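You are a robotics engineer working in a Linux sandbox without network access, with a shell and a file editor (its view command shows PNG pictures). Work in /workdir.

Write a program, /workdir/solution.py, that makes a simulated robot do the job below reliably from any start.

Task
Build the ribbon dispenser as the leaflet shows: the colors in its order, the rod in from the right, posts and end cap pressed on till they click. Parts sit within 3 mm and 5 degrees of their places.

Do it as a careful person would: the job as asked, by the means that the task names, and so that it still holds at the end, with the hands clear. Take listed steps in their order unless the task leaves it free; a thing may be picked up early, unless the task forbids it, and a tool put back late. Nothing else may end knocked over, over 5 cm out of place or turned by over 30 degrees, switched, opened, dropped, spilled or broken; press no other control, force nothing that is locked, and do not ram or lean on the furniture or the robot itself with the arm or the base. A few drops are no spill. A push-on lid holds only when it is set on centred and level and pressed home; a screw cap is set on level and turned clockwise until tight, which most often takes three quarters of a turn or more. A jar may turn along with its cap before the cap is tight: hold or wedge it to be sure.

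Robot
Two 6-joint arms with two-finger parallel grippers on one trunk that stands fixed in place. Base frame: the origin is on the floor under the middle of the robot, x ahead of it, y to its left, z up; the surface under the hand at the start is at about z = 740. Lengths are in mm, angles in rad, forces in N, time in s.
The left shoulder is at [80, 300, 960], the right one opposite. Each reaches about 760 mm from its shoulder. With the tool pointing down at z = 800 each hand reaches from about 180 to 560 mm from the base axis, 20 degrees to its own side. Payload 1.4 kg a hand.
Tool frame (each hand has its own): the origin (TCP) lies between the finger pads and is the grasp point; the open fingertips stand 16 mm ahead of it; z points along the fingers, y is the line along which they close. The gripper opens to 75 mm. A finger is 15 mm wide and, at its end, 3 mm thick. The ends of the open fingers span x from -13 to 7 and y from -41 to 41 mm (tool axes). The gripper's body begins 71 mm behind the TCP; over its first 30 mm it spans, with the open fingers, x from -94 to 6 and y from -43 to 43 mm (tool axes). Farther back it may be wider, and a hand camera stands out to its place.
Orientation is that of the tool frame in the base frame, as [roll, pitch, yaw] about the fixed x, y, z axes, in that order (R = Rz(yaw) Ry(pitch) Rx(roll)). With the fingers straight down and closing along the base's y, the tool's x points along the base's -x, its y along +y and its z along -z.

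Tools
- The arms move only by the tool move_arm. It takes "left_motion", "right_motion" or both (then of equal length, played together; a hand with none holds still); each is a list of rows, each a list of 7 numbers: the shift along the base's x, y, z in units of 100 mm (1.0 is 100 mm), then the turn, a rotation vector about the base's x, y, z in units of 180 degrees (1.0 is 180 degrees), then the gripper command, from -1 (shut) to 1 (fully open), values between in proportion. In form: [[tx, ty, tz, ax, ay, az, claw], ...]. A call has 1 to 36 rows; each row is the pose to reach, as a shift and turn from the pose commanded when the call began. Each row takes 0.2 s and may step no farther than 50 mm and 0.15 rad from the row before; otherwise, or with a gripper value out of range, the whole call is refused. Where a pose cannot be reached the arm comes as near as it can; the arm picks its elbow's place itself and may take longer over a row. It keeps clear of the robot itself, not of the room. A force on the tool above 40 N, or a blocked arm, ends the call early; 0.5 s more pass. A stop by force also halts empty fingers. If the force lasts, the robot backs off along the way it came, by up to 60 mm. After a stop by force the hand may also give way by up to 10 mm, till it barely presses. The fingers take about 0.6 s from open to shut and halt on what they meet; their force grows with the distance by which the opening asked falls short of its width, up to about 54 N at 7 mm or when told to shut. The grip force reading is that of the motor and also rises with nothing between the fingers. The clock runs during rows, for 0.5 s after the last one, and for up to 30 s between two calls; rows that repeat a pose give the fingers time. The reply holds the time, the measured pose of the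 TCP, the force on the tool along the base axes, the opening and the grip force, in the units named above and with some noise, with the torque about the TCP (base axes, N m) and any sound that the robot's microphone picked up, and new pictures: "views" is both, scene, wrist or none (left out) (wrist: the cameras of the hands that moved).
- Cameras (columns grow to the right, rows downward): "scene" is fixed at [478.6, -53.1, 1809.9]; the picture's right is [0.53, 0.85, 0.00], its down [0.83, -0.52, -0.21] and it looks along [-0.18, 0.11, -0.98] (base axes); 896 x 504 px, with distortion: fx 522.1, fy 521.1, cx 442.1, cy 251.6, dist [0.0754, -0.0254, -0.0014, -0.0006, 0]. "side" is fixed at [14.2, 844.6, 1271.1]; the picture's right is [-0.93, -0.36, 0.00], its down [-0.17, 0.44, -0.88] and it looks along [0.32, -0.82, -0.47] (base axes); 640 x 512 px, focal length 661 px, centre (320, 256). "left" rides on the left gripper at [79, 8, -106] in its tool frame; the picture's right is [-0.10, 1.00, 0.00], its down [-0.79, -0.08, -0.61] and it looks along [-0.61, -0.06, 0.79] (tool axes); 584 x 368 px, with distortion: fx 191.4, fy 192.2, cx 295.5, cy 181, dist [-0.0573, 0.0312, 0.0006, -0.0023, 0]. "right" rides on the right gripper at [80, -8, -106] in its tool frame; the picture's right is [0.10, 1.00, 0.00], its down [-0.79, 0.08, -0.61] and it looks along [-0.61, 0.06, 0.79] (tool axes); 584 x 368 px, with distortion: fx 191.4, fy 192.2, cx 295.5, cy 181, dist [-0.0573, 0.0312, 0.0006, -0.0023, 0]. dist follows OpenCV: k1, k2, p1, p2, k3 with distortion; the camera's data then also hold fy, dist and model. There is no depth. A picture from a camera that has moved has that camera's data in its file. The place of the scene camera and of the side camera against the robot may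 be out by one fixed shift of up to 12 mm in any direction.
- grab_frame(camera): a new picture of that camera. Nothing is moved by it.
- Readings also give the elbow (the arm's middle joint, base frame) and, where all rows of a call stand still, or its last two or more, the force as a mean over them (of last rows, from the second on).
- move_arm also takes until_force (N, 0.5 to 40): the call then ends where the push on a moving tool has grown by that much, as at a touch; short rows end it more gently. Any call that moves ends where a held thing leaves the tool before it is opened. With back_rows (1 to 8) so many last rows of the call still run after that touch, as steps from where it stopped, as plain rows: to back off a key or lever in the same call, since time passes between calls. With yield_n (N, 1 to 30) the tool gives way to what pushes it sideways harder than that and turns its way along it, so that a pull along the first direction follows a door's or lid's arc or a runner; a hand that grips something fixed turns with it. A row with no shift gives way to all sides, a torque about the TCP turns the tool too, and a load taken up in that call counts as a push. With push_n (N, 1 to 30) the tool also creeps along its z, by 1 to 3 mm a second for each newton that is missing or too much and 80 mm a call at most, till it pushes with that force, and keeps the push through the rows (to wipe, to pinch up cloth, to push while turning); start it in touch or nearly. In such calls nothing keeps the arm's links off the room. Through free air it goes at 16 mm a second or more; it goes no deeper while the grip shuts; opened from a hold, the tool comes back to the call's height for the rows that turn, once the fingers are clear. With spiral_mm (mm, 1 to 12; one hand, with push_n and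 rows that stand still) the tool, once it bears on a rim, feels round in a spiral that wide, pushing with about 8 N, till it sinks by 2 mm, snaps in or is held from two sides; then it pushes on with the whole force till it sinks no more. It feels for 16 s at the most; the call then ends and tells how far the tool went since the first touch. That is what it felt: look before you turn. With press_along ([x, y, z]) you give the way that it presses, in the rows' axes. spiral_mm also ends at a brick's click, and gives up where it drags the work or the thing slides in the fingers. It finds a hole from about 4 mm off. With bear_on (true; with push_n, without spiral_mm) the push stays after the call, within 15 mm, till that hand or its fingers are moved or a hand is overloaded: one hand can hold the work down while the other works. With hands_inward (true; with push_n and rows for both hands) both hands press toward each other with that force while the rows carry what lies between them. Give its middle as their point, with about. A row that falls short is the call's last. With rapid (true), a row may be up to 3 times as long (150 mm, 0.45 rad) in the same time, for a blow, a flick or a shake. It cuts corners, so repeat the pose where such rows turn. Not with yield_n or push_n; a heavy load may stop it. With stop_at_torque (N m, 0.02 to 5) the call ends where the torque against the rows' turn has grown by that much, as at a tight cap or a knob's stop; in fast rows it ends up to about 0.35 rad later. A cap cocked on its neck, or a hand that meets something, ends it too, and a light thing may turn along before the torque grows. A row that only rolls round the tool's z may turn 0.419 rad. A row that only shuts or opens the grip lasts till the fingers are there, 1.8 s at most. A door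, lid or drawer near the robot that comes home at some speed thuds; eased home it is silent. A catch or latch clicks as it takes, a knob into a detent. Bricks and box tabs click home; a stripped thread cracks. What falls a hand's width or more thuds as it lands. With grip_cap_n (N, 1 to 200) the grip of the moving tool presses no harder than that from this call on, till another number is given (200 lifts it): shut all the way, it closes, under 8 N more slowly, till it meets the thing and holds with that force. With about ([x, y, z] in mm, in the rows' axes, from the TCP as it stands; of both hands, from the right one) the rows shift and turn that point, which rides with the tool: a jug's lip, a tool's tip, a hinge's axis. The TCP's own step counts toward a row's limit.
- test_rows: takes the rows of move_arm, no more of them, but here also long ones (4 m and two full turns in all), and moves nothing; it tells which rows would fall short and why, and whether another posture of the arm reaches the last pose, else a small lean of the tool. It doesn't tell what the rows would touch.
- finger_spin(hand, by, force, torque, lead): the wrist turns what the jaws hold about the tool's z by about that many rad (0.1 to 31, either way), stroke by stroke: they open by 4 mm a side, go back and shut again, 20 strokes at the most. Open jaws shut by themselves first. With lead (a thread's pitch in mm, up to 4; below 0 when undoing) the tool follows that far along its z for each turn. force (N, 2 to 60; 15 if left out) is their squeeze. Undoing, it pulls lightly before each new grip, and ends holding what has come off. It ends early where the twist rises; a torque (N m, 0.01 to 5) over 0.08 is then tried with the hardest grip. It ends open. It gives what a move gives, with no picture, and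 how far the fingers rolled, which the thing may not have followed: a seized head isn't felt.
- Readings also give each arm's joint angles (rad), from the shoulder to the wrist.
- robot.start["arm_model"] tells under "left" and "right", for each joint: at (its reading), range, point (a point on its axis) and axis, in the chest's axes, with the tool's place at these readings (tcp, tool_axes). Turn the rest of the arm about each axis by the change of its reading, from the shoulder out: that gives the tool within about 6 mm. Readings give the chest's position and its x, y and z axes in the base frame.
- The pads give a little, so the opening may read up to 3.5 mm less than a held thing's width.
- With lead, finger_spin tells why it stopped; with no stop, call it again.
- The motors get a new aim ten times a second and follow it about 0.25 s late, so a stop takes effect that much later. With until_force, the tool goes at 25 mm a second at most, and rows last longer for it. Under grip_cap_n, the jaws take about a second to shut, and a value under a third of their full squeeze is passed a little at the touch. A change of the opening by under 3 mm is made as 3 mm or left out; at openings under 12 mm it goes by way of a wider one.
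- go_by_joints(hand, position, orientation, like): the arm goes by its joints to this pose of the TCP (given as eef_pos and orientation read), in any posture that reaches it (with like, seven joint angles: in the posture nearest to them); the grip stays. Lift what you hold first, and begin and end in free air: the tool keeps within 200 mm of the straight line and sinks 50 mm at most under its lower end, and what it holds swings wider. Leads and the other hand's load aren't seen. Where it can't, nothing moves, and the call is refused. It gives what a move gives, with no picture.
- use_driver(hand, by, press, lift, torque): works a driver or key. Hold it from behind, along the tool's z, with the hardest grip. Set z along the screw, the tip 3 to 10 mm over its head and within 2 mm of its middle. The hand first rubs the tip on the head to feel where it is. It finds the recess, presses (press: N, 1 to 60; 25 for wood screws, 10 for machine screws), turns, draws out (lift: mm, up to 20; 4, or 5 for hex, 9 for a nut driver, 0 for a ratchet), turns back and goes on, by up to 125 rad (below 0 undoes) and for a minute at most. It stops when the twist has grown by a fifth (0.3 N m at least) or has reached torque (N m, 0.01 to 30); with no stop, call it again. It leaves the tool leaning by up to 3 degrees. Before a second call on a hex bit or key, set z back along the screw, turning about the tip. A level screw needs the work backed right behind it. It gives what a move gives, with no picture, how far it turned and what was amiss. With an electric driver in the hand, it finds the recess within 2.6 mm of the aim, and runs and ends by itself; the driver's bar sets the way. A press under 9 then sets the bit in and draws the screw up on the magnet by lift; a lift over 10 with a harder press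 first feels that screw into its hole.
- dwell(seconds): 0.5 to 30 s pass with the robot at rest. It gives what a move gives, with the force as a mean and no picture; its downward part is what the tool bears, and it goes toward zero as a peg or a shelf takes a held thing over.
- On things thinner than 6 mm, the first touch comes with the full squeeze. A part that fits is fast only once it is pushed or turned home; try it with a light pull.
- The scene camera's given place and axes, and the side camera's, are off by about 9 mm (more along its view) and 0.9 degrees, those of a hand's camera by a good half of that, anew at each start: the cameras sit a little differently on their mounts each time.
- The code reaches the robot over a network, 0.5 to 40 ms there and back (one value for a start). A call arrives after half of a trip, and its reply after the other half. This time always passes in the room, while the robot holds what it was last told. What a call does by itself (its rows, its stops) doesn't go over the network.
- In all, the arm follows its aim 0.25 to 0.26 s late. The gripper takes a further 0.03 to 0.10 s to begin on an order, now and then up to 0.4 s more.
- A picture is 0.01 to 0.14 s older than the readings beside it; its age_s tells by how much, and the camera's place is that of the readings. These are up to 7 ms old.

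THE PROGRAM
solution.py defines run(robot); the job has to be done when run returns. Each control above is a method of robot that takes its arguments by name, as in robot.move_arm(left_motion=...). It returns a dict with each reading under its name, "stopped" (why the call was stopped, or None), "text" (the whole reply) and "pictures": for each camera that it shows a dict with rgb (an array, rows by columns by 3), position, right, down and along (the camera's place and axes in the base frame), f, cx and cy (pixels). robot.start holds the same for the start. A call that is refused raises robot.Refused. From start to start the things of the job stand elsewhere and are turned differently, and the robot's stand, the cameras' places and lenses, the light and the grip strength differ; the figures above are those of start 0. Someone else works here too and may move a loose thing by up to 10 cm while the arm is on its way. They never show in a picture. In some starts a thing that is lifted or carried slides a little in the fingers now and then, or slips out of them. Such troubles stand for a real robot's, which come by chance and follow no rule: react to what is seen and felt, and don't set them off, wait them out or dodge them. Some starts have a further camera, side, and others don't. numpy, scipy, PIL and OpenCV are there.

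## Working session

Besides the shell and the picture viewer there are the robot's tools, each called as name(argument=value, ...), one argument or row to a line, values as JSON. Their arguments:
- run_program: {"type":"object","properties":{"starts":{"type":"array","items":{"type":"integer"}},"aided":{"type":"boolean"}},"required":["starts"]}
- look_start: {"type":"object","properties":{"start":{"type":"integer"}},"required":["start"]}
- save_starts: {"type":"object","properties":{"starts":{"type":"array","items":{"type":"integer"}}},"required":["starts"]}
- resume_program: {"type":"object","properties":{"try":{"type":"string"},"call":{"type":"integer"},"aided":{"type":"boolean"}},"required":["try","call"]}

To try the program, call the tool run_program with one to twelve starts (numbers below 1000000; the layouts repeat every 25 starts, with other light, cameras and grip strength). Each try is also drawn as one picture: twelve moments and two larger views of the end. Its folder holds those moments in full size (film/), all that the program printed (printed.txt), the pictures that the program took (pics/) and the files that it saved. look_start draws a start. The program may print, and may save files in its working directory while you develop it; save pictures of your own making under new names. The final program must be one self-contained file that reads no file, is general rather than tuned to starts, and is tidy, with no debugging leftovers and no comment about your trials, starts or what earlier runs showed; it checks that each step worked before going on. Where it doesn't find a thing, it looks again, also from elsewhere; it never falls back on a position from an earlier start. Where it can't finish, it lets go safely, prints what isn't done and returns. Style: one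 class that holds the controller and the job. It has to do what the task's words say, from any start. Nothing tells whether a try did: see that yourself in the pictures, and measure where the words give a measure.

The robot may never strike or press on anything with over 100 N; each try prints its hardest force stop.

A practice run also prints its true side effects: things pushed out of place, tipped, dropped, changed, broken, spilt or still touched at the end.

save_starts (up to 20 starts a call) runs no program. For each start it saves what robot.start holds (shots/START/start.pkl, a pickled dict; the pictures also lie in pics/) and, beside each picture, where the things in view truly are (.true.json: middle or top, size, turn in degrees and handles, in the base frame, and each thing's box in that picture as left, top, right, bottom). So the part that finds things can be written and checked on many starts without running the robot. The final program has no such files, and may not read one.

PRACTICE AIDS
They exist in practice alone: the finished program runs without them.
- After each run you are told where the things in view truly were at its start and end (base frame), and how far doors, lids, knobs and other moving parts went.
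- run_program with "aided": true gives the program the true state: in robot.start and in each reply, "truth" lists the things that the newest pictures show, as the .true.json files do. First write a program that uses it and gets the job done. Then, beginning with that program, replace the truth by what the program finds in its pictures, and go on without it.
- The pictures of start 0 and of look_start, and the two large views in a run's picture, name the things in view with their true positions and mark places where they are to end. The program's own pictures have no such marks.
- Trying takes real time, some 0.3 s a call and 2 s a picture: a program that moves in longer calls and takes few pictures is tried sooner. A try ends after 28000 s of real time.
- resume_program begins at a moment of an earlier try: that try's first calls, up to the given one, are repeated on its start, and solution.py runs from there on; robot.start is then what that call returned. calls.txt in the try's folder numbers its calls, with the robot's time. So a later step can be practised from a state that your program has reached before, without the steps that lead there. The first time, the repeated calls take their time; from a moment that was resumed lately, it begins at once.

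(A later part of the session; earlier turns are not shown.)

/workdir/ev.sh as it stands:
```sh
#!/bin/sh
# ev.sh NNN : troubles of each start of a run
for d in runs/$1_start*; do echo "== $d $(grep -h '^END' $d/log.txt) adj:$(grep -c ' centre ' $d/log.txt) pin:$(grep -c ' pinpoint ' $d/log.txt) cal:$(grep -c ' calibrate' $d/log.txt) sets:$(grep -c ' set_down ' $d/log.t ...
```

run_program(
  starts=[40,41,42,43,44,45,46,47],
)

```text
start 40: the program ran to its end; ended at 713 s after 393 calls; force stops 0; side effects: none; picture: runs/035_start40/film.png
truly, at the start (base frame, mm): dispenser base middle [414.0, 189.0, 758.0], turned 26.0 degrees; white divider middle [350.0, 543.0, 779.0], turned -74.0 degrees; white divider middle [363.0, 498.0, 779.0], turned -74.0 degrees; white divider middle [376.0, 454.0, 779.0], turned -74.0 degrees; white divider middle [388.0, 410.0, 779.0], turned -74.0 degrees; white divider middle [401.0, 366.0, 779.0], turned -74.0 degrees; pink ribbon spool middle [496.0, 455.0, 776.0], turned 16.0 degrees; green ribbon spool middle [514.0, 394.0, 776.0], turned 16.0 degrees; yellow ribbon spool middle [461.0, 578.0, 776.0], turned 16.0 degrees; purple ribbon spool middle [478.0, 517.0, 776.0], turned 16.0 degrees; spool rod middle [535.0, -89.0, 764.0], turned -162.0 degrees; dark guide bar middle [473.0, -108.0, 760.0], turned -72.0 degrees; rod end cap middle [424.0, -203.0, 759.0], turned 18.0 degrees; brass guide post middle [400.0, -38.0, 756.0], turned -95.0 degrees; brass guide post middle [432.0, -93.0, 756.0], turned 48.0 degrees; spool board middle [429.0, 469.0, 750.0], turned -74.0 degrees
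truly, at the end (base frame, mm): dispenser base middle [367.0, 144.0, 758.0], turned -90.0 degrees; white divider middle [387.0, 60.0, 785.0], turned -90.0 degrees; white divider middle [387.0, 102.0, 785.0], turned -90.0 degrees; white divider middle [386.0, 144.0, 785.0], turned -90.0 degrees; white divider middle [386.0, 186.0, 785.0], turned -90.0 degrees; white divider middle [386.0, 228.0, 785.0], turned -90.0 degrees; pink ribbon spool middle [386.0, 208.0, 794.0], turned -180.0 degrees; green ribbon spool middle [387.0, 166.0, 794.0], turned -180.0 degrees; yellow ribbon spool middle [386.0, 122.0, 794.0], turned -180.0 degrees; purple ribbon spool middle [387.0, 82.0, 794.0], turned -180.0 degrees; spool rod middle [386.0, 143.0, 794.0], turned -180.0 degrees; dark guide bar middle [319.0, 144.0, 791.0], turned -90.0 degrees; rod end cap middle [386.0, 244.0, 794.0], turned 0.0 degrees; brass guide post middle [319.0, 60.0, 781.0], turned 65.0 degrees; brass guide post middle [318.0, 228.0, 781.0], turned 53.0 degrees; spool board middle [429.0, 469.0, 750.0], turned -74.0 degrees
The dispenser is built.

start 41: the program ran to its end; ended at 675 s after 395 calls; force stops 0; side effects: none; picture: runs/035_start41/film.png
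truly, at the start (base frame, mm): dispenser base middle [355.0, -37.0, 758.0], turned 67.0 degrees; white divider middle [335.0, 377.0, 779.0], turned -97.0 degrees; white divider middle [330.0, 331.0, 779.0], turned -97.0 degrees; white divider middle [325.0, 285.0, 779.0], turned -97.0 degrees; white divider middle [319.0, 239.0, 779.0], turned -97.0 degrees; white divider middle [314.0, 194.0, 779.0], turned -97.0 degrees; pink ribbon spool middle [436.0, 240.0, 776.0], turned -7.0 degrees; green ribbon spool middle [429.0, 176.0, 776.0], turned -7.0 degrees; yellow ribbon spool middle [451.0, 367.0, 776.0], turned -7.0 degrees; purple ribbon spool middle [443.0, 304.0, 776.0], turned -7.0 degrees; spool rod middle [482.0, -331.0, 764.0], turned 173.0 degrees; dark guide bar middle [418.0, -322.0, 760.0], turned -97.0 degrees; rod end cap middle [333.0, -387.0, 759.0], turned -7.0 degrees; brass guide post middle [353.0, -233.0, 763.0], turned 83.0 degrees; brass guide post middle [346.0, -269.0, 756.0], turned 125.0 degrees; spool board middle [379.0, 279.0, 750.0], turned -97.0 degrees
truly, at the end (base frame, mm): dispenser base middle [386.0, 7.0, 758.0], turned -91.0 degrees; white divider middle [405.0, -77.0, 785.0], turned -91.0 degrees; white divider middle [406.0, -35.0, 785.0], turned -91.0 degrees; white divider middle [406.0, 7.0, 785.0], turned -91.0 degrees; white divider middle [406.0, 49.0, 785.0], turned -91.0 degrees; white divider middle [407.0, 91.0, 785.0], turned -91.0 degrees; pink ribbon spool middle [407.0, 71.0, 794.0], turned -1.0 degrees; green ribbon spool middle [407.0, 29.0, 794.0], turned -1.0 degrees; yellow ribbon spool middle [407.0, -12.0, 794.0], turned -1.0 degrees; purple ribbon spool middle [407.0, -55.0, 794.0], turned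 -1.0 degrees; spool rod middle [405.0, 7.0, 794.0], turned 180.0 degrees; dark guide bar middle [338.0, 8.0, 791.0], turned -91.0 degrees; rod end cap middle [406.0, 108.0, 794.0], turned 180.0 degrees; brass guide post middle [337.0, -76.0, 781.0], turned 168.0 degrees; brass guide post middle [339.0, 92.0, 781.0], turned -178.0 degrees; rod board middle [413.0, -322.0, 752.0], turned -97.0 degrees
The dispenser is built.

start 42: the program ran to its end; ended at 910 s after 527 calls; force stops 0; side effects: none; picture: runs/035_start42/film.png
truly, at the start (base frame, mm): dispenser base middle [563.0, 12.0, 758.0], turned -7.0 degrees; white divider middle [486.0, 416.0, 779.0], turned -99.0 degrees; white divider middle [479.0, 370.0, 779.0], turned -99.0 degrees; white divider middle [471.0, 325.0, 779.0], turned -99.0 degrees; white divider middle [464.0, 279.0, 779.0], turned -99.0 degrees; white divider middle [456.0, 234.0, 779.0], turned -99.0 degrees; pink ribbon spool middle [580.0, 274.0, 776.0], turned -9.0 degrees; green ribbon spool middle [570.0, 211.0, 776.0], turned -9.0 degrees; yellow ribbon spool middle [601.0, 401.0, 776.0], turned -9.0 degrees; purple ribbon spool middle [591.0, 337.0, 776.0], turned -9.0 degrees; spool rod middle [627.0, -227.0, 764.0], turned -157.0 degrees; dark guide bar middle [567.0, -251.0, 760.0], turned -67.0 degrees; rod end cap middle [526.0, -350.0, 759.0], turned 23.0 degrees; brass guide post middle [482.0, -249.0, 756.0], turned -42.0 degrees; brass guide post middle [534.0, -282.0, 756.0], turned -161.0 degrees; rod board middle [562.0, -253.0, 752.0], turned -67.0 degrees
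truly, at the end (base frame, mm): dispenser base middle [466.0, 6.0, 758.0], turned -91.0 degrees; white divider middle [484.0, -78.0, 785.0], turned -91.0 degrees; white divider middle [485.0, -36.0, 785.0], turned -91.0 degrees; white divider middle [485.0, 6.0, 785.0], turned -91.0 degrees; white divider middle [486.0, 48.0, 785.0], turned -91.0 degrees; white divider middle [487.0, 90.0, 785.0], turned -91.0 degrees; pink ribbon spool middle [487.0, 71.0, 794.0], turned 179.0 degrees; green ribbon spool middle [485.0, 27.0, 794.0], turned -1.0 degrees; yellow ribbon spool middle [485.0, -14.0, 794.0], turned -1.0 degrees; purple ribbon spool middle [485.0, -55.0, 794.0], turned -1.0 degrees; spool rod middle [485.0, 5.0, 794.0], turned -1.0 degrees; dark guide bar middle [418.0, 7.0, 791.0], turned -91.0 degrees; rod end cap middle [486.0, 106.0, 794.0], turned 179.0 degrees; brass guide post middle [417.0, -77.0, 781.0], turned 53.0 degrees; brass guide post middle [419.0, 91.0, 781.0], turned -98.0 degrees; rod board middle [562.0, -253.0, 752.0], turned -67.0 degrees
The dispenser is built.

start 43: the program ran to its end; ended at 887 s after 486 calls; force stops 0; side effects: none; picture: runs/035_start43/film.png
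truly, at the start (base frame, mm): dispenser base middle [470.0, 27.0, 758.0], turned -127.0 degrees; white divider middle [348.0, 429.0, 779.0], turned -91.0 degrees; white divider middle [347.0, 383.0, 779.0], turned -91.0 degrees; white divider middle [346.0, 337.0, 779.0], turned -91.0 degrees; white divider middle [345.0, 291.0, 779.0], turned -91.0 degrees; white divider middle [345.0, 245.0, 779.0], turned -91.0 degrees; pink ribbon spool middle [461.0, 303.0, 776.0], turned -1.0 degrees; green ribbon spool middle [460.0, 239.0, 776.0], turned -1.0 degrees; yellow ribbon spool middle [464.0, 431.0, 776.0], turned -1.0 degrees; purple ribbon spool middle [463.0, 367.0, 776.0], turned -1.0 degrees; spool rod middle [517.0, -287.0, 764.0], turned -169.0 degrees; dark guide bar middle [452.0, -298.0, 760.0], turned -79.0 degrees; rod end cap middle [392.0, -386.0, 759.0], turned 11.0 degrees; brass guide post middle [356.0, -252.0, 756.0], turned -33.0 degrees; brass guide post middle [370.0, -316.0, 756.0], turned -11.0 degrees; rod board middle [447.0, -299.0, 752.0], turned -79.0 degrees
truly, at the end (base frame, mm): dispenser base middle [403.0, 8.0, 758.0], turned -91.0 degrees; white divider middle [421.0, -76.0, 785.0], turned -91.0 degrees; white divider middle [422.0, -34.0, 785.0], turned -91.0 degrees; white divider middle [423.0, 8.0, 785.0], turned -91.0 degrees; white divider middle [424.0, 50.0, 785.0], turned -91.0 degrees; white divider middle [425.0, 91.0, 785.0], turned -91.0 degrees; pink ribbon spool middle [425.0, 71.0, 794.0], turned -1.0 degrees; green ribbon spool middle [423.0, 29.0, 794.0], turned -1.0 degrees; yellow ribbon spool middle [422.0, -11.0, 794.0], turned -1.0 degrees; purple ribbon spool middle [422.0, -55.0, 794.0], turned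 -1.0 degrees; spool rod middle [422.0, 8.0, 794.0], turned 179.0 degrees; dark guide bar middle [356.0, 9.0, 791.0], turned 88.0 degrees; rod end cap middle [424.0, 109.0, 794.0], turned 179.0 degrees; brass guide post middle [354.0, -74.0, 781.0], turned 106.0 degrees; brass guide post middle [357.0, 94.0, 781.0], turned -51.0 degrees; rod board middle [448.0, -299.0, 752.0], turned -79.0 degrees
The dispenser is built.

start 44: the program ran to its end; ended at 847 s after 447 calls; force stops 0; side effects: none; picture: runs/035_start44/film.png
truly, at the start (base frame, mm): dispenser base middle [536.0, 67.0, 758.0], turned 148.0 degrees; white divider middle [493.0, 458.0, 779.0], turned -98.0 degrees; white divider middle [487.0, 412.0, 779.0], turned -98.0 degrees; white divider middle [480.0, 367.0, 779.0], turned -98.0 degrees; white divider middle [473.0, 321.0, 779.0], turned -98.0 degrees; white divider middle [467.0, 276.0, 779.0], turned -98.0 degrees; pink ribbon spool middle [590.0, 318.0, 776.0], turned -8.0 degrees; green ribbon spool middle [581.0, 255.0, 776.0], turned -8.0 degrees; yellow ribbon spool middle [609.0, 445.0, 776.0], turned -8.0 degrees; purple ribbon spool middle [599.0, 382.0, 776.0], turned -8.0 degrees; spool rod middle [617.0, -220.0, 764.0], turned -171.0 degrees; dark guide bar middle [552.0, -229.0, 760.0], turned -81.0 degrees; rod end cap middle [490.0, -315.0, 759.0], turned 9.0 degrees; brass guide post middle [466.0, -162.0, 763.0], turned 99.0 degrees; brass guide post middle [477.0, -215.0, 756.0], turned 136.0 degrees; rod board middle [547.0, -230.0, 752.0], turned -81.0 degrees
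truly, at the end (base frame, mm): dispenser base middle [478.0, 35.0, 758.0], turned -91.0 degrees; white divider middle [497.0, -50.0, 785.0], turned -91.0 degrees; white divider middle [498.0, -8.0, 785.0], turned -91.0 degrees; white divider middle [498.0, 34.0, 785.0], turned -91.0 degrees; white divider middle [498.0, 76.0, 785.0], turned 89.0 degrees; white divider middle [499.0, 118.0, 785.0], turned -91.0 degrees; pink ribbon spool middle [498.0, 98.0, 794.0], turned -1.0 degrees; green ribbon spool middle [499.0, 57.0, 794.0], turned 180.0 degrees; yellow ribbon spool middle [498.0, 15.0, 794.0], turned 179.0 degrees; purple ribbon spool middle [496.0, -28.0, 794.0], turned -1.0 degrees; spool rod middle [498.0, 33.0, 794.0], turned 180.0 degrees; dark guide bar middle [430.0, 36.0, 791.0], turned 89.0 degrees; rod end cap middle [498.0, 134.0, 794.0], turned 180.0 degrees; brass guide post middle [431.0, 119.0, 781.0], turned 169.0 degrees; brass guide post middle [429.0, -49.0, 781.0], turned -171.0 degrees; spool board middle [534.0, 358.0, 750.0], turned -98.0 degrees
The dispenser is built.

start 45: the program ran to its end; ended at 937 s after 498 calls; force stops 0; side effects: none; picture: runs/035_start45/film.png
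truly, at the start (base frame, mm): dispenser base middle [471.0, 181.0, 758.0], turned 159.0 degrees; white divider middle [346.0, 575.0, 779.0], turned -81.0 degrees; white divider middle [354.0, 529.0, 779.0], turned -81.0 degrees; white divider middle [361.0, 484.0, 779.0], turned -81.0 degrees; white divider middle [369.0, 439.0, 779.0], turned -81.0 degrees; white divider middle [376.0, 393.0, 779.0], turned -81.0 degrees; pink ribbon spool middle [481.0, 471.0, 776.0], turned 9.0 degrees; green ribbon spool middle [491.0, 408.0, 776.0], turned 9.0 degrees; yellow ribbon spool middle [460.0, 598.0, 776.0], turned 9.0 degrees; purple ribbon spool middle [471.0, 534.0, 776.0], turned 9.0 degrees; spool rod middle [520.0, -130.0, 764.0], turned -172.0 degrees; dark guide bar middle [454.0, -138.0, 760.0], turned -82.0 degrees; rod end cap middle [390.0, -223.0, 759.0], turned 8.0 degrees; brass guide post middle [374.0, -100.0, 756.0], turned 174.0 degrees; brass guide post middle [402.0, -133.0, 756.0], turned 8.0 degrees; rod board middle [449.0, -139.0, 752.0], turned -82.0 degrees
truly, at the end (base frame, mm): dispenser base middle [369.0, 122.0, 758.0], turned -91.0 degrees; white divider middle [387.0, 38.0, 785.0], turned -91.0 degrees; white divider middle [388.0, 80.0, 785.0], turned -91.0 degrees; white divider middle [388.0, 122.0, 785.0], turned -91.0 degrees; white divider middle [389.0, 164.0, 785.0], turned -91.0 degrees; white divider middle [389.0, 205.0, 785.0], turned -91.0 degrees; pink ribbon spool middle [389.0, 185.0, 794.0], turned 179.0 degrees; green ribbon spool middle [389.0, 143.0, 794.0], turned 179.0 degrees; yellow ribbon spool middle [388.0, 102.0, 794.0], turned 179.0 degrees; purple ribbon spool middle [388.0, 58.0, 794.0], turned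 179.0 degrees; spool rod middle [388.0, 122.0, 794.0], turned 180.0 degrees; dark guide bar middle [321.0, 122.0, 791.0], turned -91.0 degrees; rod end cap middle [389.0, 223.0, 794.0], turned 0.0 degrees; brass guide post middle [320.0, 38.0, 781.0], turned 79.0 degrees; brass guide post middle [322.0, 206.0, 781.0], turned -11.0 degrees; spool board middle [415.0, 493.0, 750.0], turned -81.0 degrees
The dispenser is built.

start 46: the program ran to its end; ended at 681 s after 348 calls; force stops 0; side effects: none; picture: runs/035_start46/film.png
truly, at the start (base frame, mm): dispenser base middle [399.0, -51.0, 758.0], turned -99.0 degrees; white divider middle [266.0, 356.0, 779.0], turned -91.0 degrees; white divider middle [266.0, 310.0, 779.0], turned -91.0 degrees; white divider middle [265.0, 264.0, 779.0], turned -91.0 degrees; white divider middle [264.0, 218.0, 779.0], turned -91.0 degrees; white divider middle [263.0, 172.0, 779.0], turned -91.0 degrees; pink ribbon spool middle [380.0, 230.0, 776.0], turned -1.0 degrees; green ribbon spool middle [379.0, 166.0, 776.0], turned -1.0 degrees; yellow ribbon spool middle [382.0, 358.0, 776.0], turned -1.0 degrees; purple ribbon spool middle [381.0, 294.0, 776.0], turned -1.0 degrees; spool rod middle [428.0, -318.0, 764.0], turned -177.0 degrees; dark guide bar middle [363.0, -321.0, 760.0], turned -87.0 degrees; rod end cap middle [292.0, -400.0, 759.0], turned 3.0 degrees; brass guide post middle [249.0, -243.0, 756.0], turned -162.0 degrees; brass guide post middle [302.0, -284.0, 756.0], turned -27.0 degrees; spool board middle [320.0, 263.0, 750.0], turned -91.0 degrees
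truly, at the end (base frame, mm): dispenser base middle [398.0, -10.0, 758.0], turned -91.0 degrees; white divider middle [417.0, -95.0, 785.0], turned -91.0 degrees; white divider middle [417.0, -53.0, 785.0], turned -91.0 degrees; white divider middle [418.0, -11.0, 785.0], turned -91.0 degrees; white divider middle [418.0, 31.0, 785.0], turned -91.0 degrees; white divider middle [419.0, 73.0, 785.0], turned -91.0 degrees; pink ribbon spool middle [419.0, 53.0, 794.0], turned -1.0 degrees; green ribbon spool middle [418.0, 10.0, 794.0], turned -1.0 degrees; yellow ribbon spool middle [419.0, -31.0, 794.0], turned -1.0 degrees; purple ribbon spool middle [418.0, -73.0, 794.0], turned -1.0 degrees; spool rod middle [417.0, -11.0, 794.0], turned 179.0 degrees; dark guide bar middle [350.0, -9.0, 791.0], turned 89.0 degrees; rod end cap middle [418.0, 90.0, 794.0], turned 179.0 degrees; brass guide post middle [352.0, 74.0, 781.0], turned 178.0 degrees; brass guide post middle [348.0, -94.0, 781.0], turned -61.0 degrees; rod board middle [357.0, -321.0, 752.0], turned -87.0 degrees
The dispenser is built.

start 47: the program ran to its end; ended at 745 s after 416 calls; force stops 0; side effects: none; picture: runs/035_start47/film.png
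truly, at the start (base frame, mm): dispenser base middle [403.0, -40.0, 758.0], turned 148.0 degrees; white divider middle [369.0, 361.0, 779.0], turned -92.0 degrees; white divider middle [367.0, 315.0, 779.0], turned -92.0 degrees; white divider middle [366.0, 269.0, 779.0], turned -92.0 degrees; white divider middle [365.0, 223.0, 779.0], turned -92.0 degrees; white divider middle [363.0, 177.0, 779.0], turned -92.0 degrees; pink ribbon spool middle [481.0, 234.0, 776.0], turned -2.0 degrees; green ribbon spool middle [479.0, 170.0, 776.0], turned -2.0 degrees; yellow ribbon spool middle [485.0, 362.0, 776.0], turned -2.0 degrees; purple ribbon spool middle [483.0, 298.0, 776.0], turned -2.0 degrees; spool rod middle [510.0, -316.0, 764.0], turned -169.0 degrees; dark guide bar middle [446.0, -328.0, 760.0], turned -79.0 degrees; rod end cap middle [387.0, -417.0, 759.0], turned 11.0 degrees; brass guide post middle [337.0, -267.0, 756.0], turned 45.0 degrees; brass guide post middle [349.0, -302.0, 756.0], turned 1.0 degrees; spool board middle [421.0, 268.0, 750.0], turned -92.0 degrees
truly, at the end (base frame, mm): dispenser base middle [406.0, -11.0, 758.0], turned -94.0 degrees; white divider middle [421.0, -96.0, 785.0], turned -94.0 degrees; white divider middle [424.0, -54.0, 785.0], turned -94.0 degrees; white divider middle [426.0, -12.0, 785.0], turned -94.0 degrees; white divider middle [429.0, 30.0, 785.0], turned -94.0 degrees; white divider middle [431.0, 72.0, 785.0], turned -94.0 degrees; pink ribbon spool middle [429.0, 49.0, 794.0], turned -4.0 degrees; green ribbon spool middle [428.0, 8.0, 794.0], turned 176.0 degrees; yellow ribbon spool middle [424.0, -33.0, 794.0], turned -4.0 degrees; purple ribbon spool middle [422.0, -75.0, 794.0],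 turned -4.0 degrees; spool rod middle [426.0, -13.0, 794.0], turned 176.0 degrees; dark guide bar middle [358.0, -8.0, 791.0], turned 86.0 degrees; rod end cap middle [433.0, 88.0, 794.0], turned -4.0 degrees; brass guide post middle [363.0, 76.0, 781.0], turned -121.0 degrees; brass guide post middle [353.0, -92.0, 781.0], turned -165.0 degrees; rod board middle [441.0, -329.0, 752.0], turned -79.0 degrees
The dispenser is built.
```

```bash
cd /workdir && ./ev.sh 035 8; cp -r src src_035; rm -f tmp/a.png; cp runs/035_start43/film.png tmp/a.png; python3 -c "
import cv2;print(cv2.imread('tmp/a.png').shape)"
```

```text
== runs/035_start40 END 14 90 pictures, cpu 68 odd [18, 14] adj:4 pin:0 cal:1 sets:2
== runs/035_start41 END 14 85 pictures, cpu 69 odd [15, 12] adj:0 pin:0 cal:1 sets:2
== runs/035_start42 END 14 123 pictures, cpu 102 odd [14, 17] adj:0 pin:1 cal:2 sets:3
   ! 105 heard: thud | stopped in row 7 (left hand): the held thing left the tool; the commanded pose is now the measured one
HALT stopped in row 7 (left hand): the held thing left the tool; the commanded pose is now the measured one
HALT the divider does not find its way in
== runs/035_start43 END 14 117 pictures, cpu 94 odd [11, 27] adj:4 pin:1 cal:1 sets:5
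HALT the divider jams short of its seat
HALT the post is not where it was
== runs/035_start44 END 14 107 pictures, cpu 97 odd [17, 24] adj:0 pin:2 cal:1 sets:3
   ! 69 stopped in row 15 (left hand): the held thing left the tool; the commanded pose is now the measured one
HALT stopped in row 15 (left hand): the held thing left the tool; the commanded pose is now the measured one
   ! 374 stopped in row 11 (right hand): the held thing left the tool; the commanded pose is now the measured one
HALT stopped in row 11 (right hand): the held thing left the tool; the commanded pose is now the measured one
== runs/035_start45 END 14 135 pictures, cpu 106 odd [30, 30] adj:4 pin:6 cal:1 sets:3
HALT the base lies otherwise than was thought
HALT the bar is nowhere to be seen
== runs/035_start46 END 14 81 pictures, cpu 88 odd [33, 39] adj:0 pin:0 cal:1 sets:4
== runs/035_start47 END 14 96 pictures, cpu 78 odd [15, 20] adj:2 pin:1 cal:1 sets:4
HALT the divider does not sit right
(1000, 1280, 3)
```

```bash
cd /workdir && awk '/fit bar/{f=1} f' runs/035_start45/log.txt | grep -v "vantage\|park\|^       \[\| fit \|prepare\|pinpoint\|misfit" | sed 's/ z \[.*\] x \[[^]]*\]//' | cut -c1-120 | uniq | grep -v "^    v[0-9]* [lrs] \[\]" | head -32; echo; grep -B12 -A6 "does not sit right" runs/035_start47/log.txt | grep -v "vantage\|park\|prepare" | cut -c1-130
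```

```text
  plan -> (right <1 0 7|yaw 180 lean 10 side 0> 18 <325 121 798|yaw 89 lean 10 side 0> None) 0.0s
359 603s take right bar <1 0 7|yaw 180 lean 10 side 0> 18 16
    v86 r [bar] rod 8 base8 bar9 divi9 
    shut 16.8 56.9
    v87 r [base,bar] base6 base6 spoo9 yell7 purp6 gree7 pink7 bar7 bar7 divi8 divi9 divi8 divi8 
366 614s insert right bar <325 121 798|yaw 89 lean 10 side 0>
      off 28.5 [-3.5 -3.3  0. ] F [-0.1 -0.4 -0.7]
    v88 r [base,bar] base6 base7 spoo8 purp7 yell7 gree7 pink7 bar4 bar4 bar4 bar4 divi8 divi9 divi7 divi9 divi8 
      off 12.0 [ 0.4 -1.2  0. ] F [ 0.2 -0.6 -0.1]
      off 12.1 [-0.4  0.8  0. ] F [-1.2 -0.1  0.1]
      off 3.5 [0.5 0.4 0. ] F [-1.7 -0.3  0.3]
      off -0.8 [-0.1  0.3  0. ] F [-0.7  0.9  3. ]
    v89 r [base,bar] base7 base7 spoo9 purp7 yell7 gree7 pink7 bar2 bar2 divi8 divi8 divi7 divi8 divi8 MISSED bar
    v90 find1 bar False [325.3 123.6 790.6] 0.1s [] [327]
    v90 r [bar] base5 spoo8 yell8 gree7 pink8 purp7 divi9 divi8 divi9 divi4 bar2 bar2 MISSED bar
    v91 find1 bar False [325.3 123.5 790.6] 0.2s [0] []
    v92 find1 bar False [325.3 123.4 790.6] 0.3s [0] []
    v93 find1 bar False [325.3 123.4 790.6] 0.2s [] []
    v94 find1 bar True [305.5 198.5 756.5] 0.6s [9, 0] []
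    v97 find3 bar False [305.6 198.4 756.5] 1.2s [0, -347] [40, 90]
    v98 find1 bar True [309.7 109.1 765.9] 0.3s [57, 47, 44] []
    v101 find3 bar False [309.7 109.1 765.9] 0.8s [35, 0] [40, 90]
    v102 find1 bar False [309.7 109.1 765.9] 0.7s [0] []
    v103 find1 bar True [323.1 109.8 785.9] 0.6s [295, 14, 0] []
    v106 find3 bar False [323.1 109.8 785.9] 0.9s [0, -398] [40, 90]
    v107 find1 bar False [323.1 109.9 785.9] 0.2s [0] []
    v108 find1 bar False [323.1 109.9 785.9] 0.1s [] []
    v109 find1 bar False [323.1 109.9 785.9] 0.3s [0] []
    v110 find1 bar False [323.1 109.9 785.9] 0.4s [0] []
HALT the bar is nowhere to be seen
    v111 find1 bar False [323.1 109.9 785.9] 0.2s [] []
    v112 find1 bar False [323.1 109.9 785.9] 0.3s [0] []

79 128s take left divider <0 -3 20|yaw 90 lean 20 side 0> 6 16
    v20 l [divi] spoo9 base8 rod 9 purp8 yell9 pink8 gree8 divi9 divi9 divi9 divi9 divi9 
    shut 5.5 53.4
    v21 l [base,divi] base9 rod 9 spoo9 gree7 rod9 divi9 divi9 divi9 bar8 divi9 
86 144s insert left divider <416 -52 805|yaw -3 lean 20 side 0>
      off 37.0 [0.1 0.7 0. ] F [ 1.1 -0.1 -0.4]
    v22 l [base,divi] base9 rod 9 spoo9 gree7 rod9 divi9 divi9 divi9 bar8 divi9 
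      off 15.7 [-0.   0.6  0. ] F [ 0.2  0.6 -0.1]
      off 5.3 [-0.4  0.4  0. ] F [ 0.3 -0.5  0.3]
      off -0.5 [0.7 0.5 0. ] F [0.3 0.3 3.3]
    v23 l [base,divi] base9 rod 9 spoo9 gree7 rod9 divi5 divi7 divi9 divi9 bar8 divi9 pink6 
    misfit divider [-2.3 -1.8 -0.4] [-0.3 -2.2  2.6] doubt [0.4 2.8 1.8 4.  0.5 0.6]
HALT the divider does not sit right
93 152s fit divider
  plan -> (right <0 -1 20|yaw 90 lean 10 side 0> 6 <417 -52 805|yaw -3 lean 10 side 0> None) 0.0s
93 152s take right divider <0 -1 20|yaw 90 lean 10 side 0> 6 9
    v24 r [divi] base8 spoo9 rod 9 gree7 pink8 rod8 divi8 divi9 divi9 purp9 divi9 bar7 
```

```bash
cd /workdir && rm -f tmp/a.png; python3 - <<'E'
import cv2,numpy as np
ims=[cv2.resize(cv2.imread(f'runs/035_start45/v{n:03d}.jpg'),(700,441),interpolation=cv2.INTER_AREA) for n in (87,88,89,90)]
cv2.imwrite('tmp/a.png',np.vstack([np.hstack(ims[:2]),np.hstack(ims[2:])]))
E
awk '/nowhere/{f=1} f' runs/035_start45/log.txt | grep -v "vantage\|park\|^       \[\| fit \|prepare\|pinpoint\|find1 bar False" | sed 's/ z \[.*\] x \[[^]]*\]//' | cut -c1-120 | uniq | grep -v "^    v[0-9]* [lrs] \[\]" | head -16
```

```text
HALT the bar is nowhere to be seen
    v114 find1 bar True [312.9 138.  769.7] 0.6s [193, 175, 164] []
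    v117 find3 bar False [312.9 138.  769.7] 0.9s [0, -9, -25] [40, 90]
    v118 find1 bar True [244.6 313.4 744.6] 0.8s [211, 208, 0] []
    v121 find3 bar False [244.6 313.4 744.6] 0.5s [0] [40, 90]
    v124 find1 bar True [324.2 121.1 787.7] 0.5s [287, 185, 147] []
    v127 find3 bar True [325.2 123.5 789.4] 1.2s [480, 0, -340] [40, 90]
  plan -> (left <0 0 8|yaw 180 lean 0 side 0> 18 <325 123 798|yaw -90 lean 0 side 0> None) 0.0s
459 859s take left bar <0 0 8|yaw 180 lean 0 side 0> 18 9
    v128 l [bar] base8 rod 9 pink7 gree8 yell7 purp8 bar2 bar2 divi7 divi8 divi9 divi7 divi9 end 3 
    shut 16.8 56.8
463 867s insert left bar <325 123 798|yaw -90 lean 0 side 0>
      off -1.2 [ 0.1 -0.   0. ] F [-0.3  0.3  1.5]
      off -0.9 [0.3 0.3 0. ] F [-1.3  0.8  0.4]
    v129 l [base,bar] base8 base8 rod 9 pink7 gree8 yell8 purp7 bar2 bar2 divi7 divi8 divi9 divi7 divi9 end 3 
    misfit bar [-0.  0. -0.] [-0. -0. -0.] doubt [0.5 0.5 0.5 0.5 0.5 0.5]
```

View /workdir/tmp/a.png

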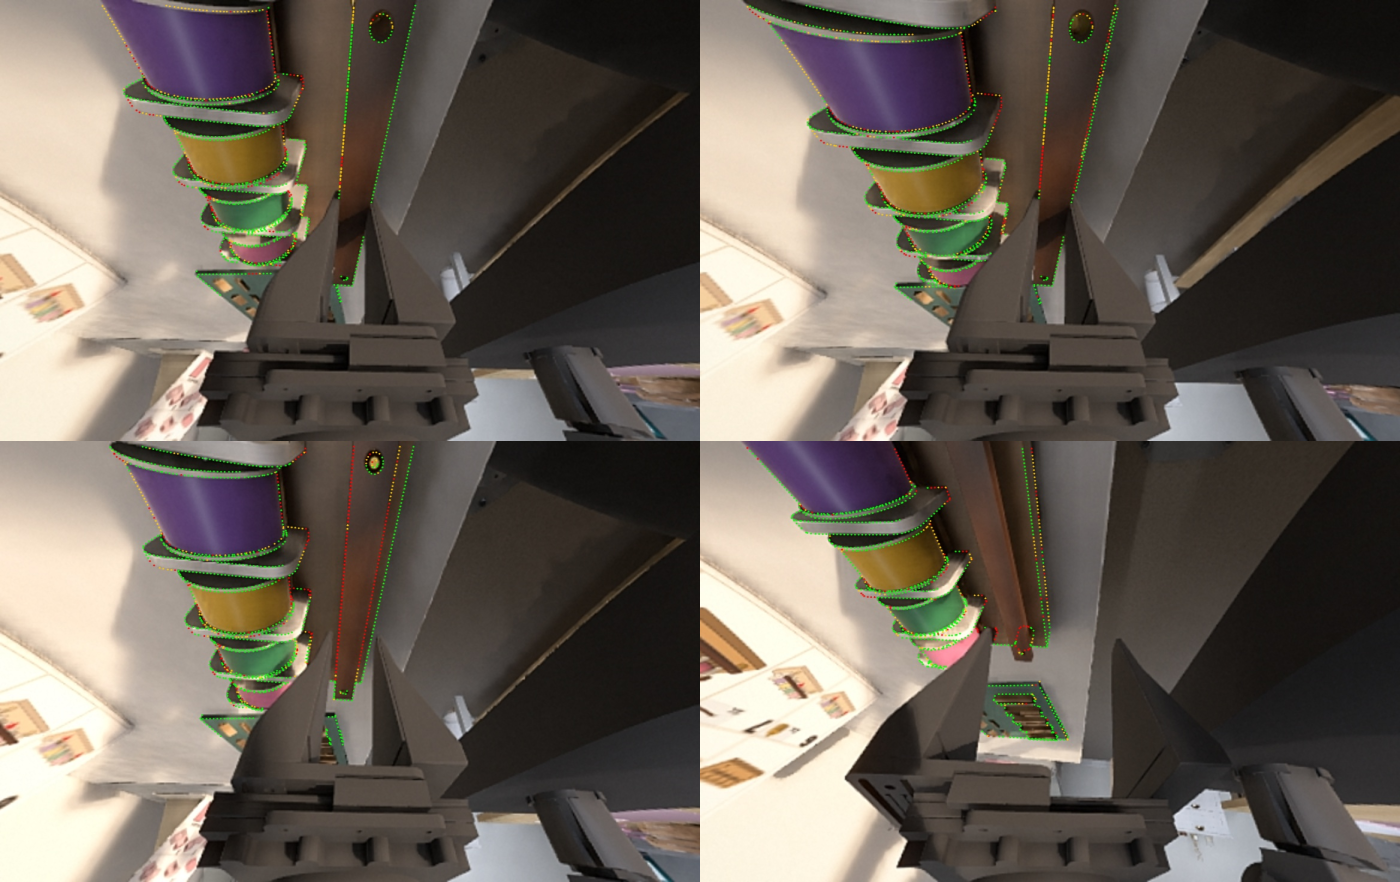

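```bash
cd /workdir && ls && wc -l src/*.py && cat mk.sh && cat ev.sh ev2.sh lh.sh
```

```text
all.py
armfit.py
armfit2.py
ba.py
crop.py
dev.py
devv.py
e1.py
e2.py
e3.py
e4.py
ed.py
ev.sh
ev2.sh
explib.py
geofit.py
kin.py
lg.sh
lh.sh
mk.sh
mont.py
off.py
pics
resume.txt
runs
shots
solution.py
src
src_025
src_030
src_032
src_035
src_old
start0
t1.py
t10.py
t11.py
t12.py
t13.py
t14.py
t15.py
t16.py
t17.py
t18.py
t19.py
t2.py
t20.py
t21.py
t22.py
t23.py
t24.py
t25.py
t26.py
t27.py
t28.py
t29.py
t3.py
t30.py
t31.py
t32.py
t33.py
t34.py
t35.py
t36.py
t37.py
t38.py
t39.py
t4.py
t40.py
t41.py
t42.py
t43.py
t44.py
t45.py
t46.py
t47.py
t48.py
t49.py
t5.py
t50.py
t51.py
t52.py
t53.py
t54.py
t55.py
t56.py
t6.py
t7.py
t8.py
t9.py
tmp
tr.py
x1.py
x10.py
x11.py
x2.py
x3.py
x4.py
x5.py
x6.py
x7.py
x8.py
x9.py
xlib.py
zoom.py
   111 src/a_geo.py
    60 src/b_arm.py
   199 src/b_shapes.py
   214 src/c_view.py
   145 src/c_wfind.py
   143 src/c_wparts.py
   285 src/d_belief.py
   112 src/d_ground.py
   876 src/e_control.py
   300 src/f_job.py
  2445 total
#!/bin/sh
cat src/*.py xlib.py $1 > solution.py && python3 -c "import ast;ast.parse(open('solution.py').read())"
#!/bin/sh
# ev.sh NNN : troubles of each start of a run
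for d in runs/$1_start*; do echo "== $d $(grep -h '^END' $d/log.txt) adj:$(grep -c ' centre ' $d/log.txt) pin:$(grep -c ' pinpoint ' $d/log.txt) cal:$(grep -c ' calibrate' $d/log.txt) sets:$(grep -c ' set_down ' $d/log.txt)"; grep -h "HALT\|FAILED\|CRASH\|INJECT\|GAVE\|   !" $d/log.txt | grep -v "heard: snap\|heard: click" | cut -c1-130 | awk '!s[$0]++' | head -${2:-8}; done
#!/bin/sh
# ev2.sh NNN : per start, what was dropped and the halts that followed
for d in runs/$1_start*; do echo "== $d $(grep -h '^END' $d/log.txt)"; awk '/ take /{w=$5" "$6} /INJECTED/{print "DROP",w,$3,$4,$5,$6} /^HALT/&&!/injected/{print} /GAVE|CRASH| sweep | hand_over | calibrate/{sub(/^[0-9]+ [0-9]+s /,"");print}' $d/log.txt | sed 's/ <[^ ]* / /' | cut -c1-90 | uniq -c | awk '!s[$0]++' | head -${2:-16}; done
#!/bin/sh
# lh.sh run from-pattern lines : terse log of a recovery
awk -v p="$2" 'p==""||$0~p{f=1} f' runs/$1/log.txt | grep -v "^    v[0-9]* [lrs] \[.*[0-9] *$\|vantage\|park\|^       \[\| prepare \| fit \|pinpoint\|find1 .* False\|^      off\|misfit\|meeting ->" | sed 's/yaw //g; s/lean //g; s/side //g; s/ z \[.*\] x \[[^]]*\]//; s/; the commanded pose.*//; s/ divider//g; s/\.[0-9] / /g; s/  */ /g' | cut -c1-${W:-120} | head -${3:-60}
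```

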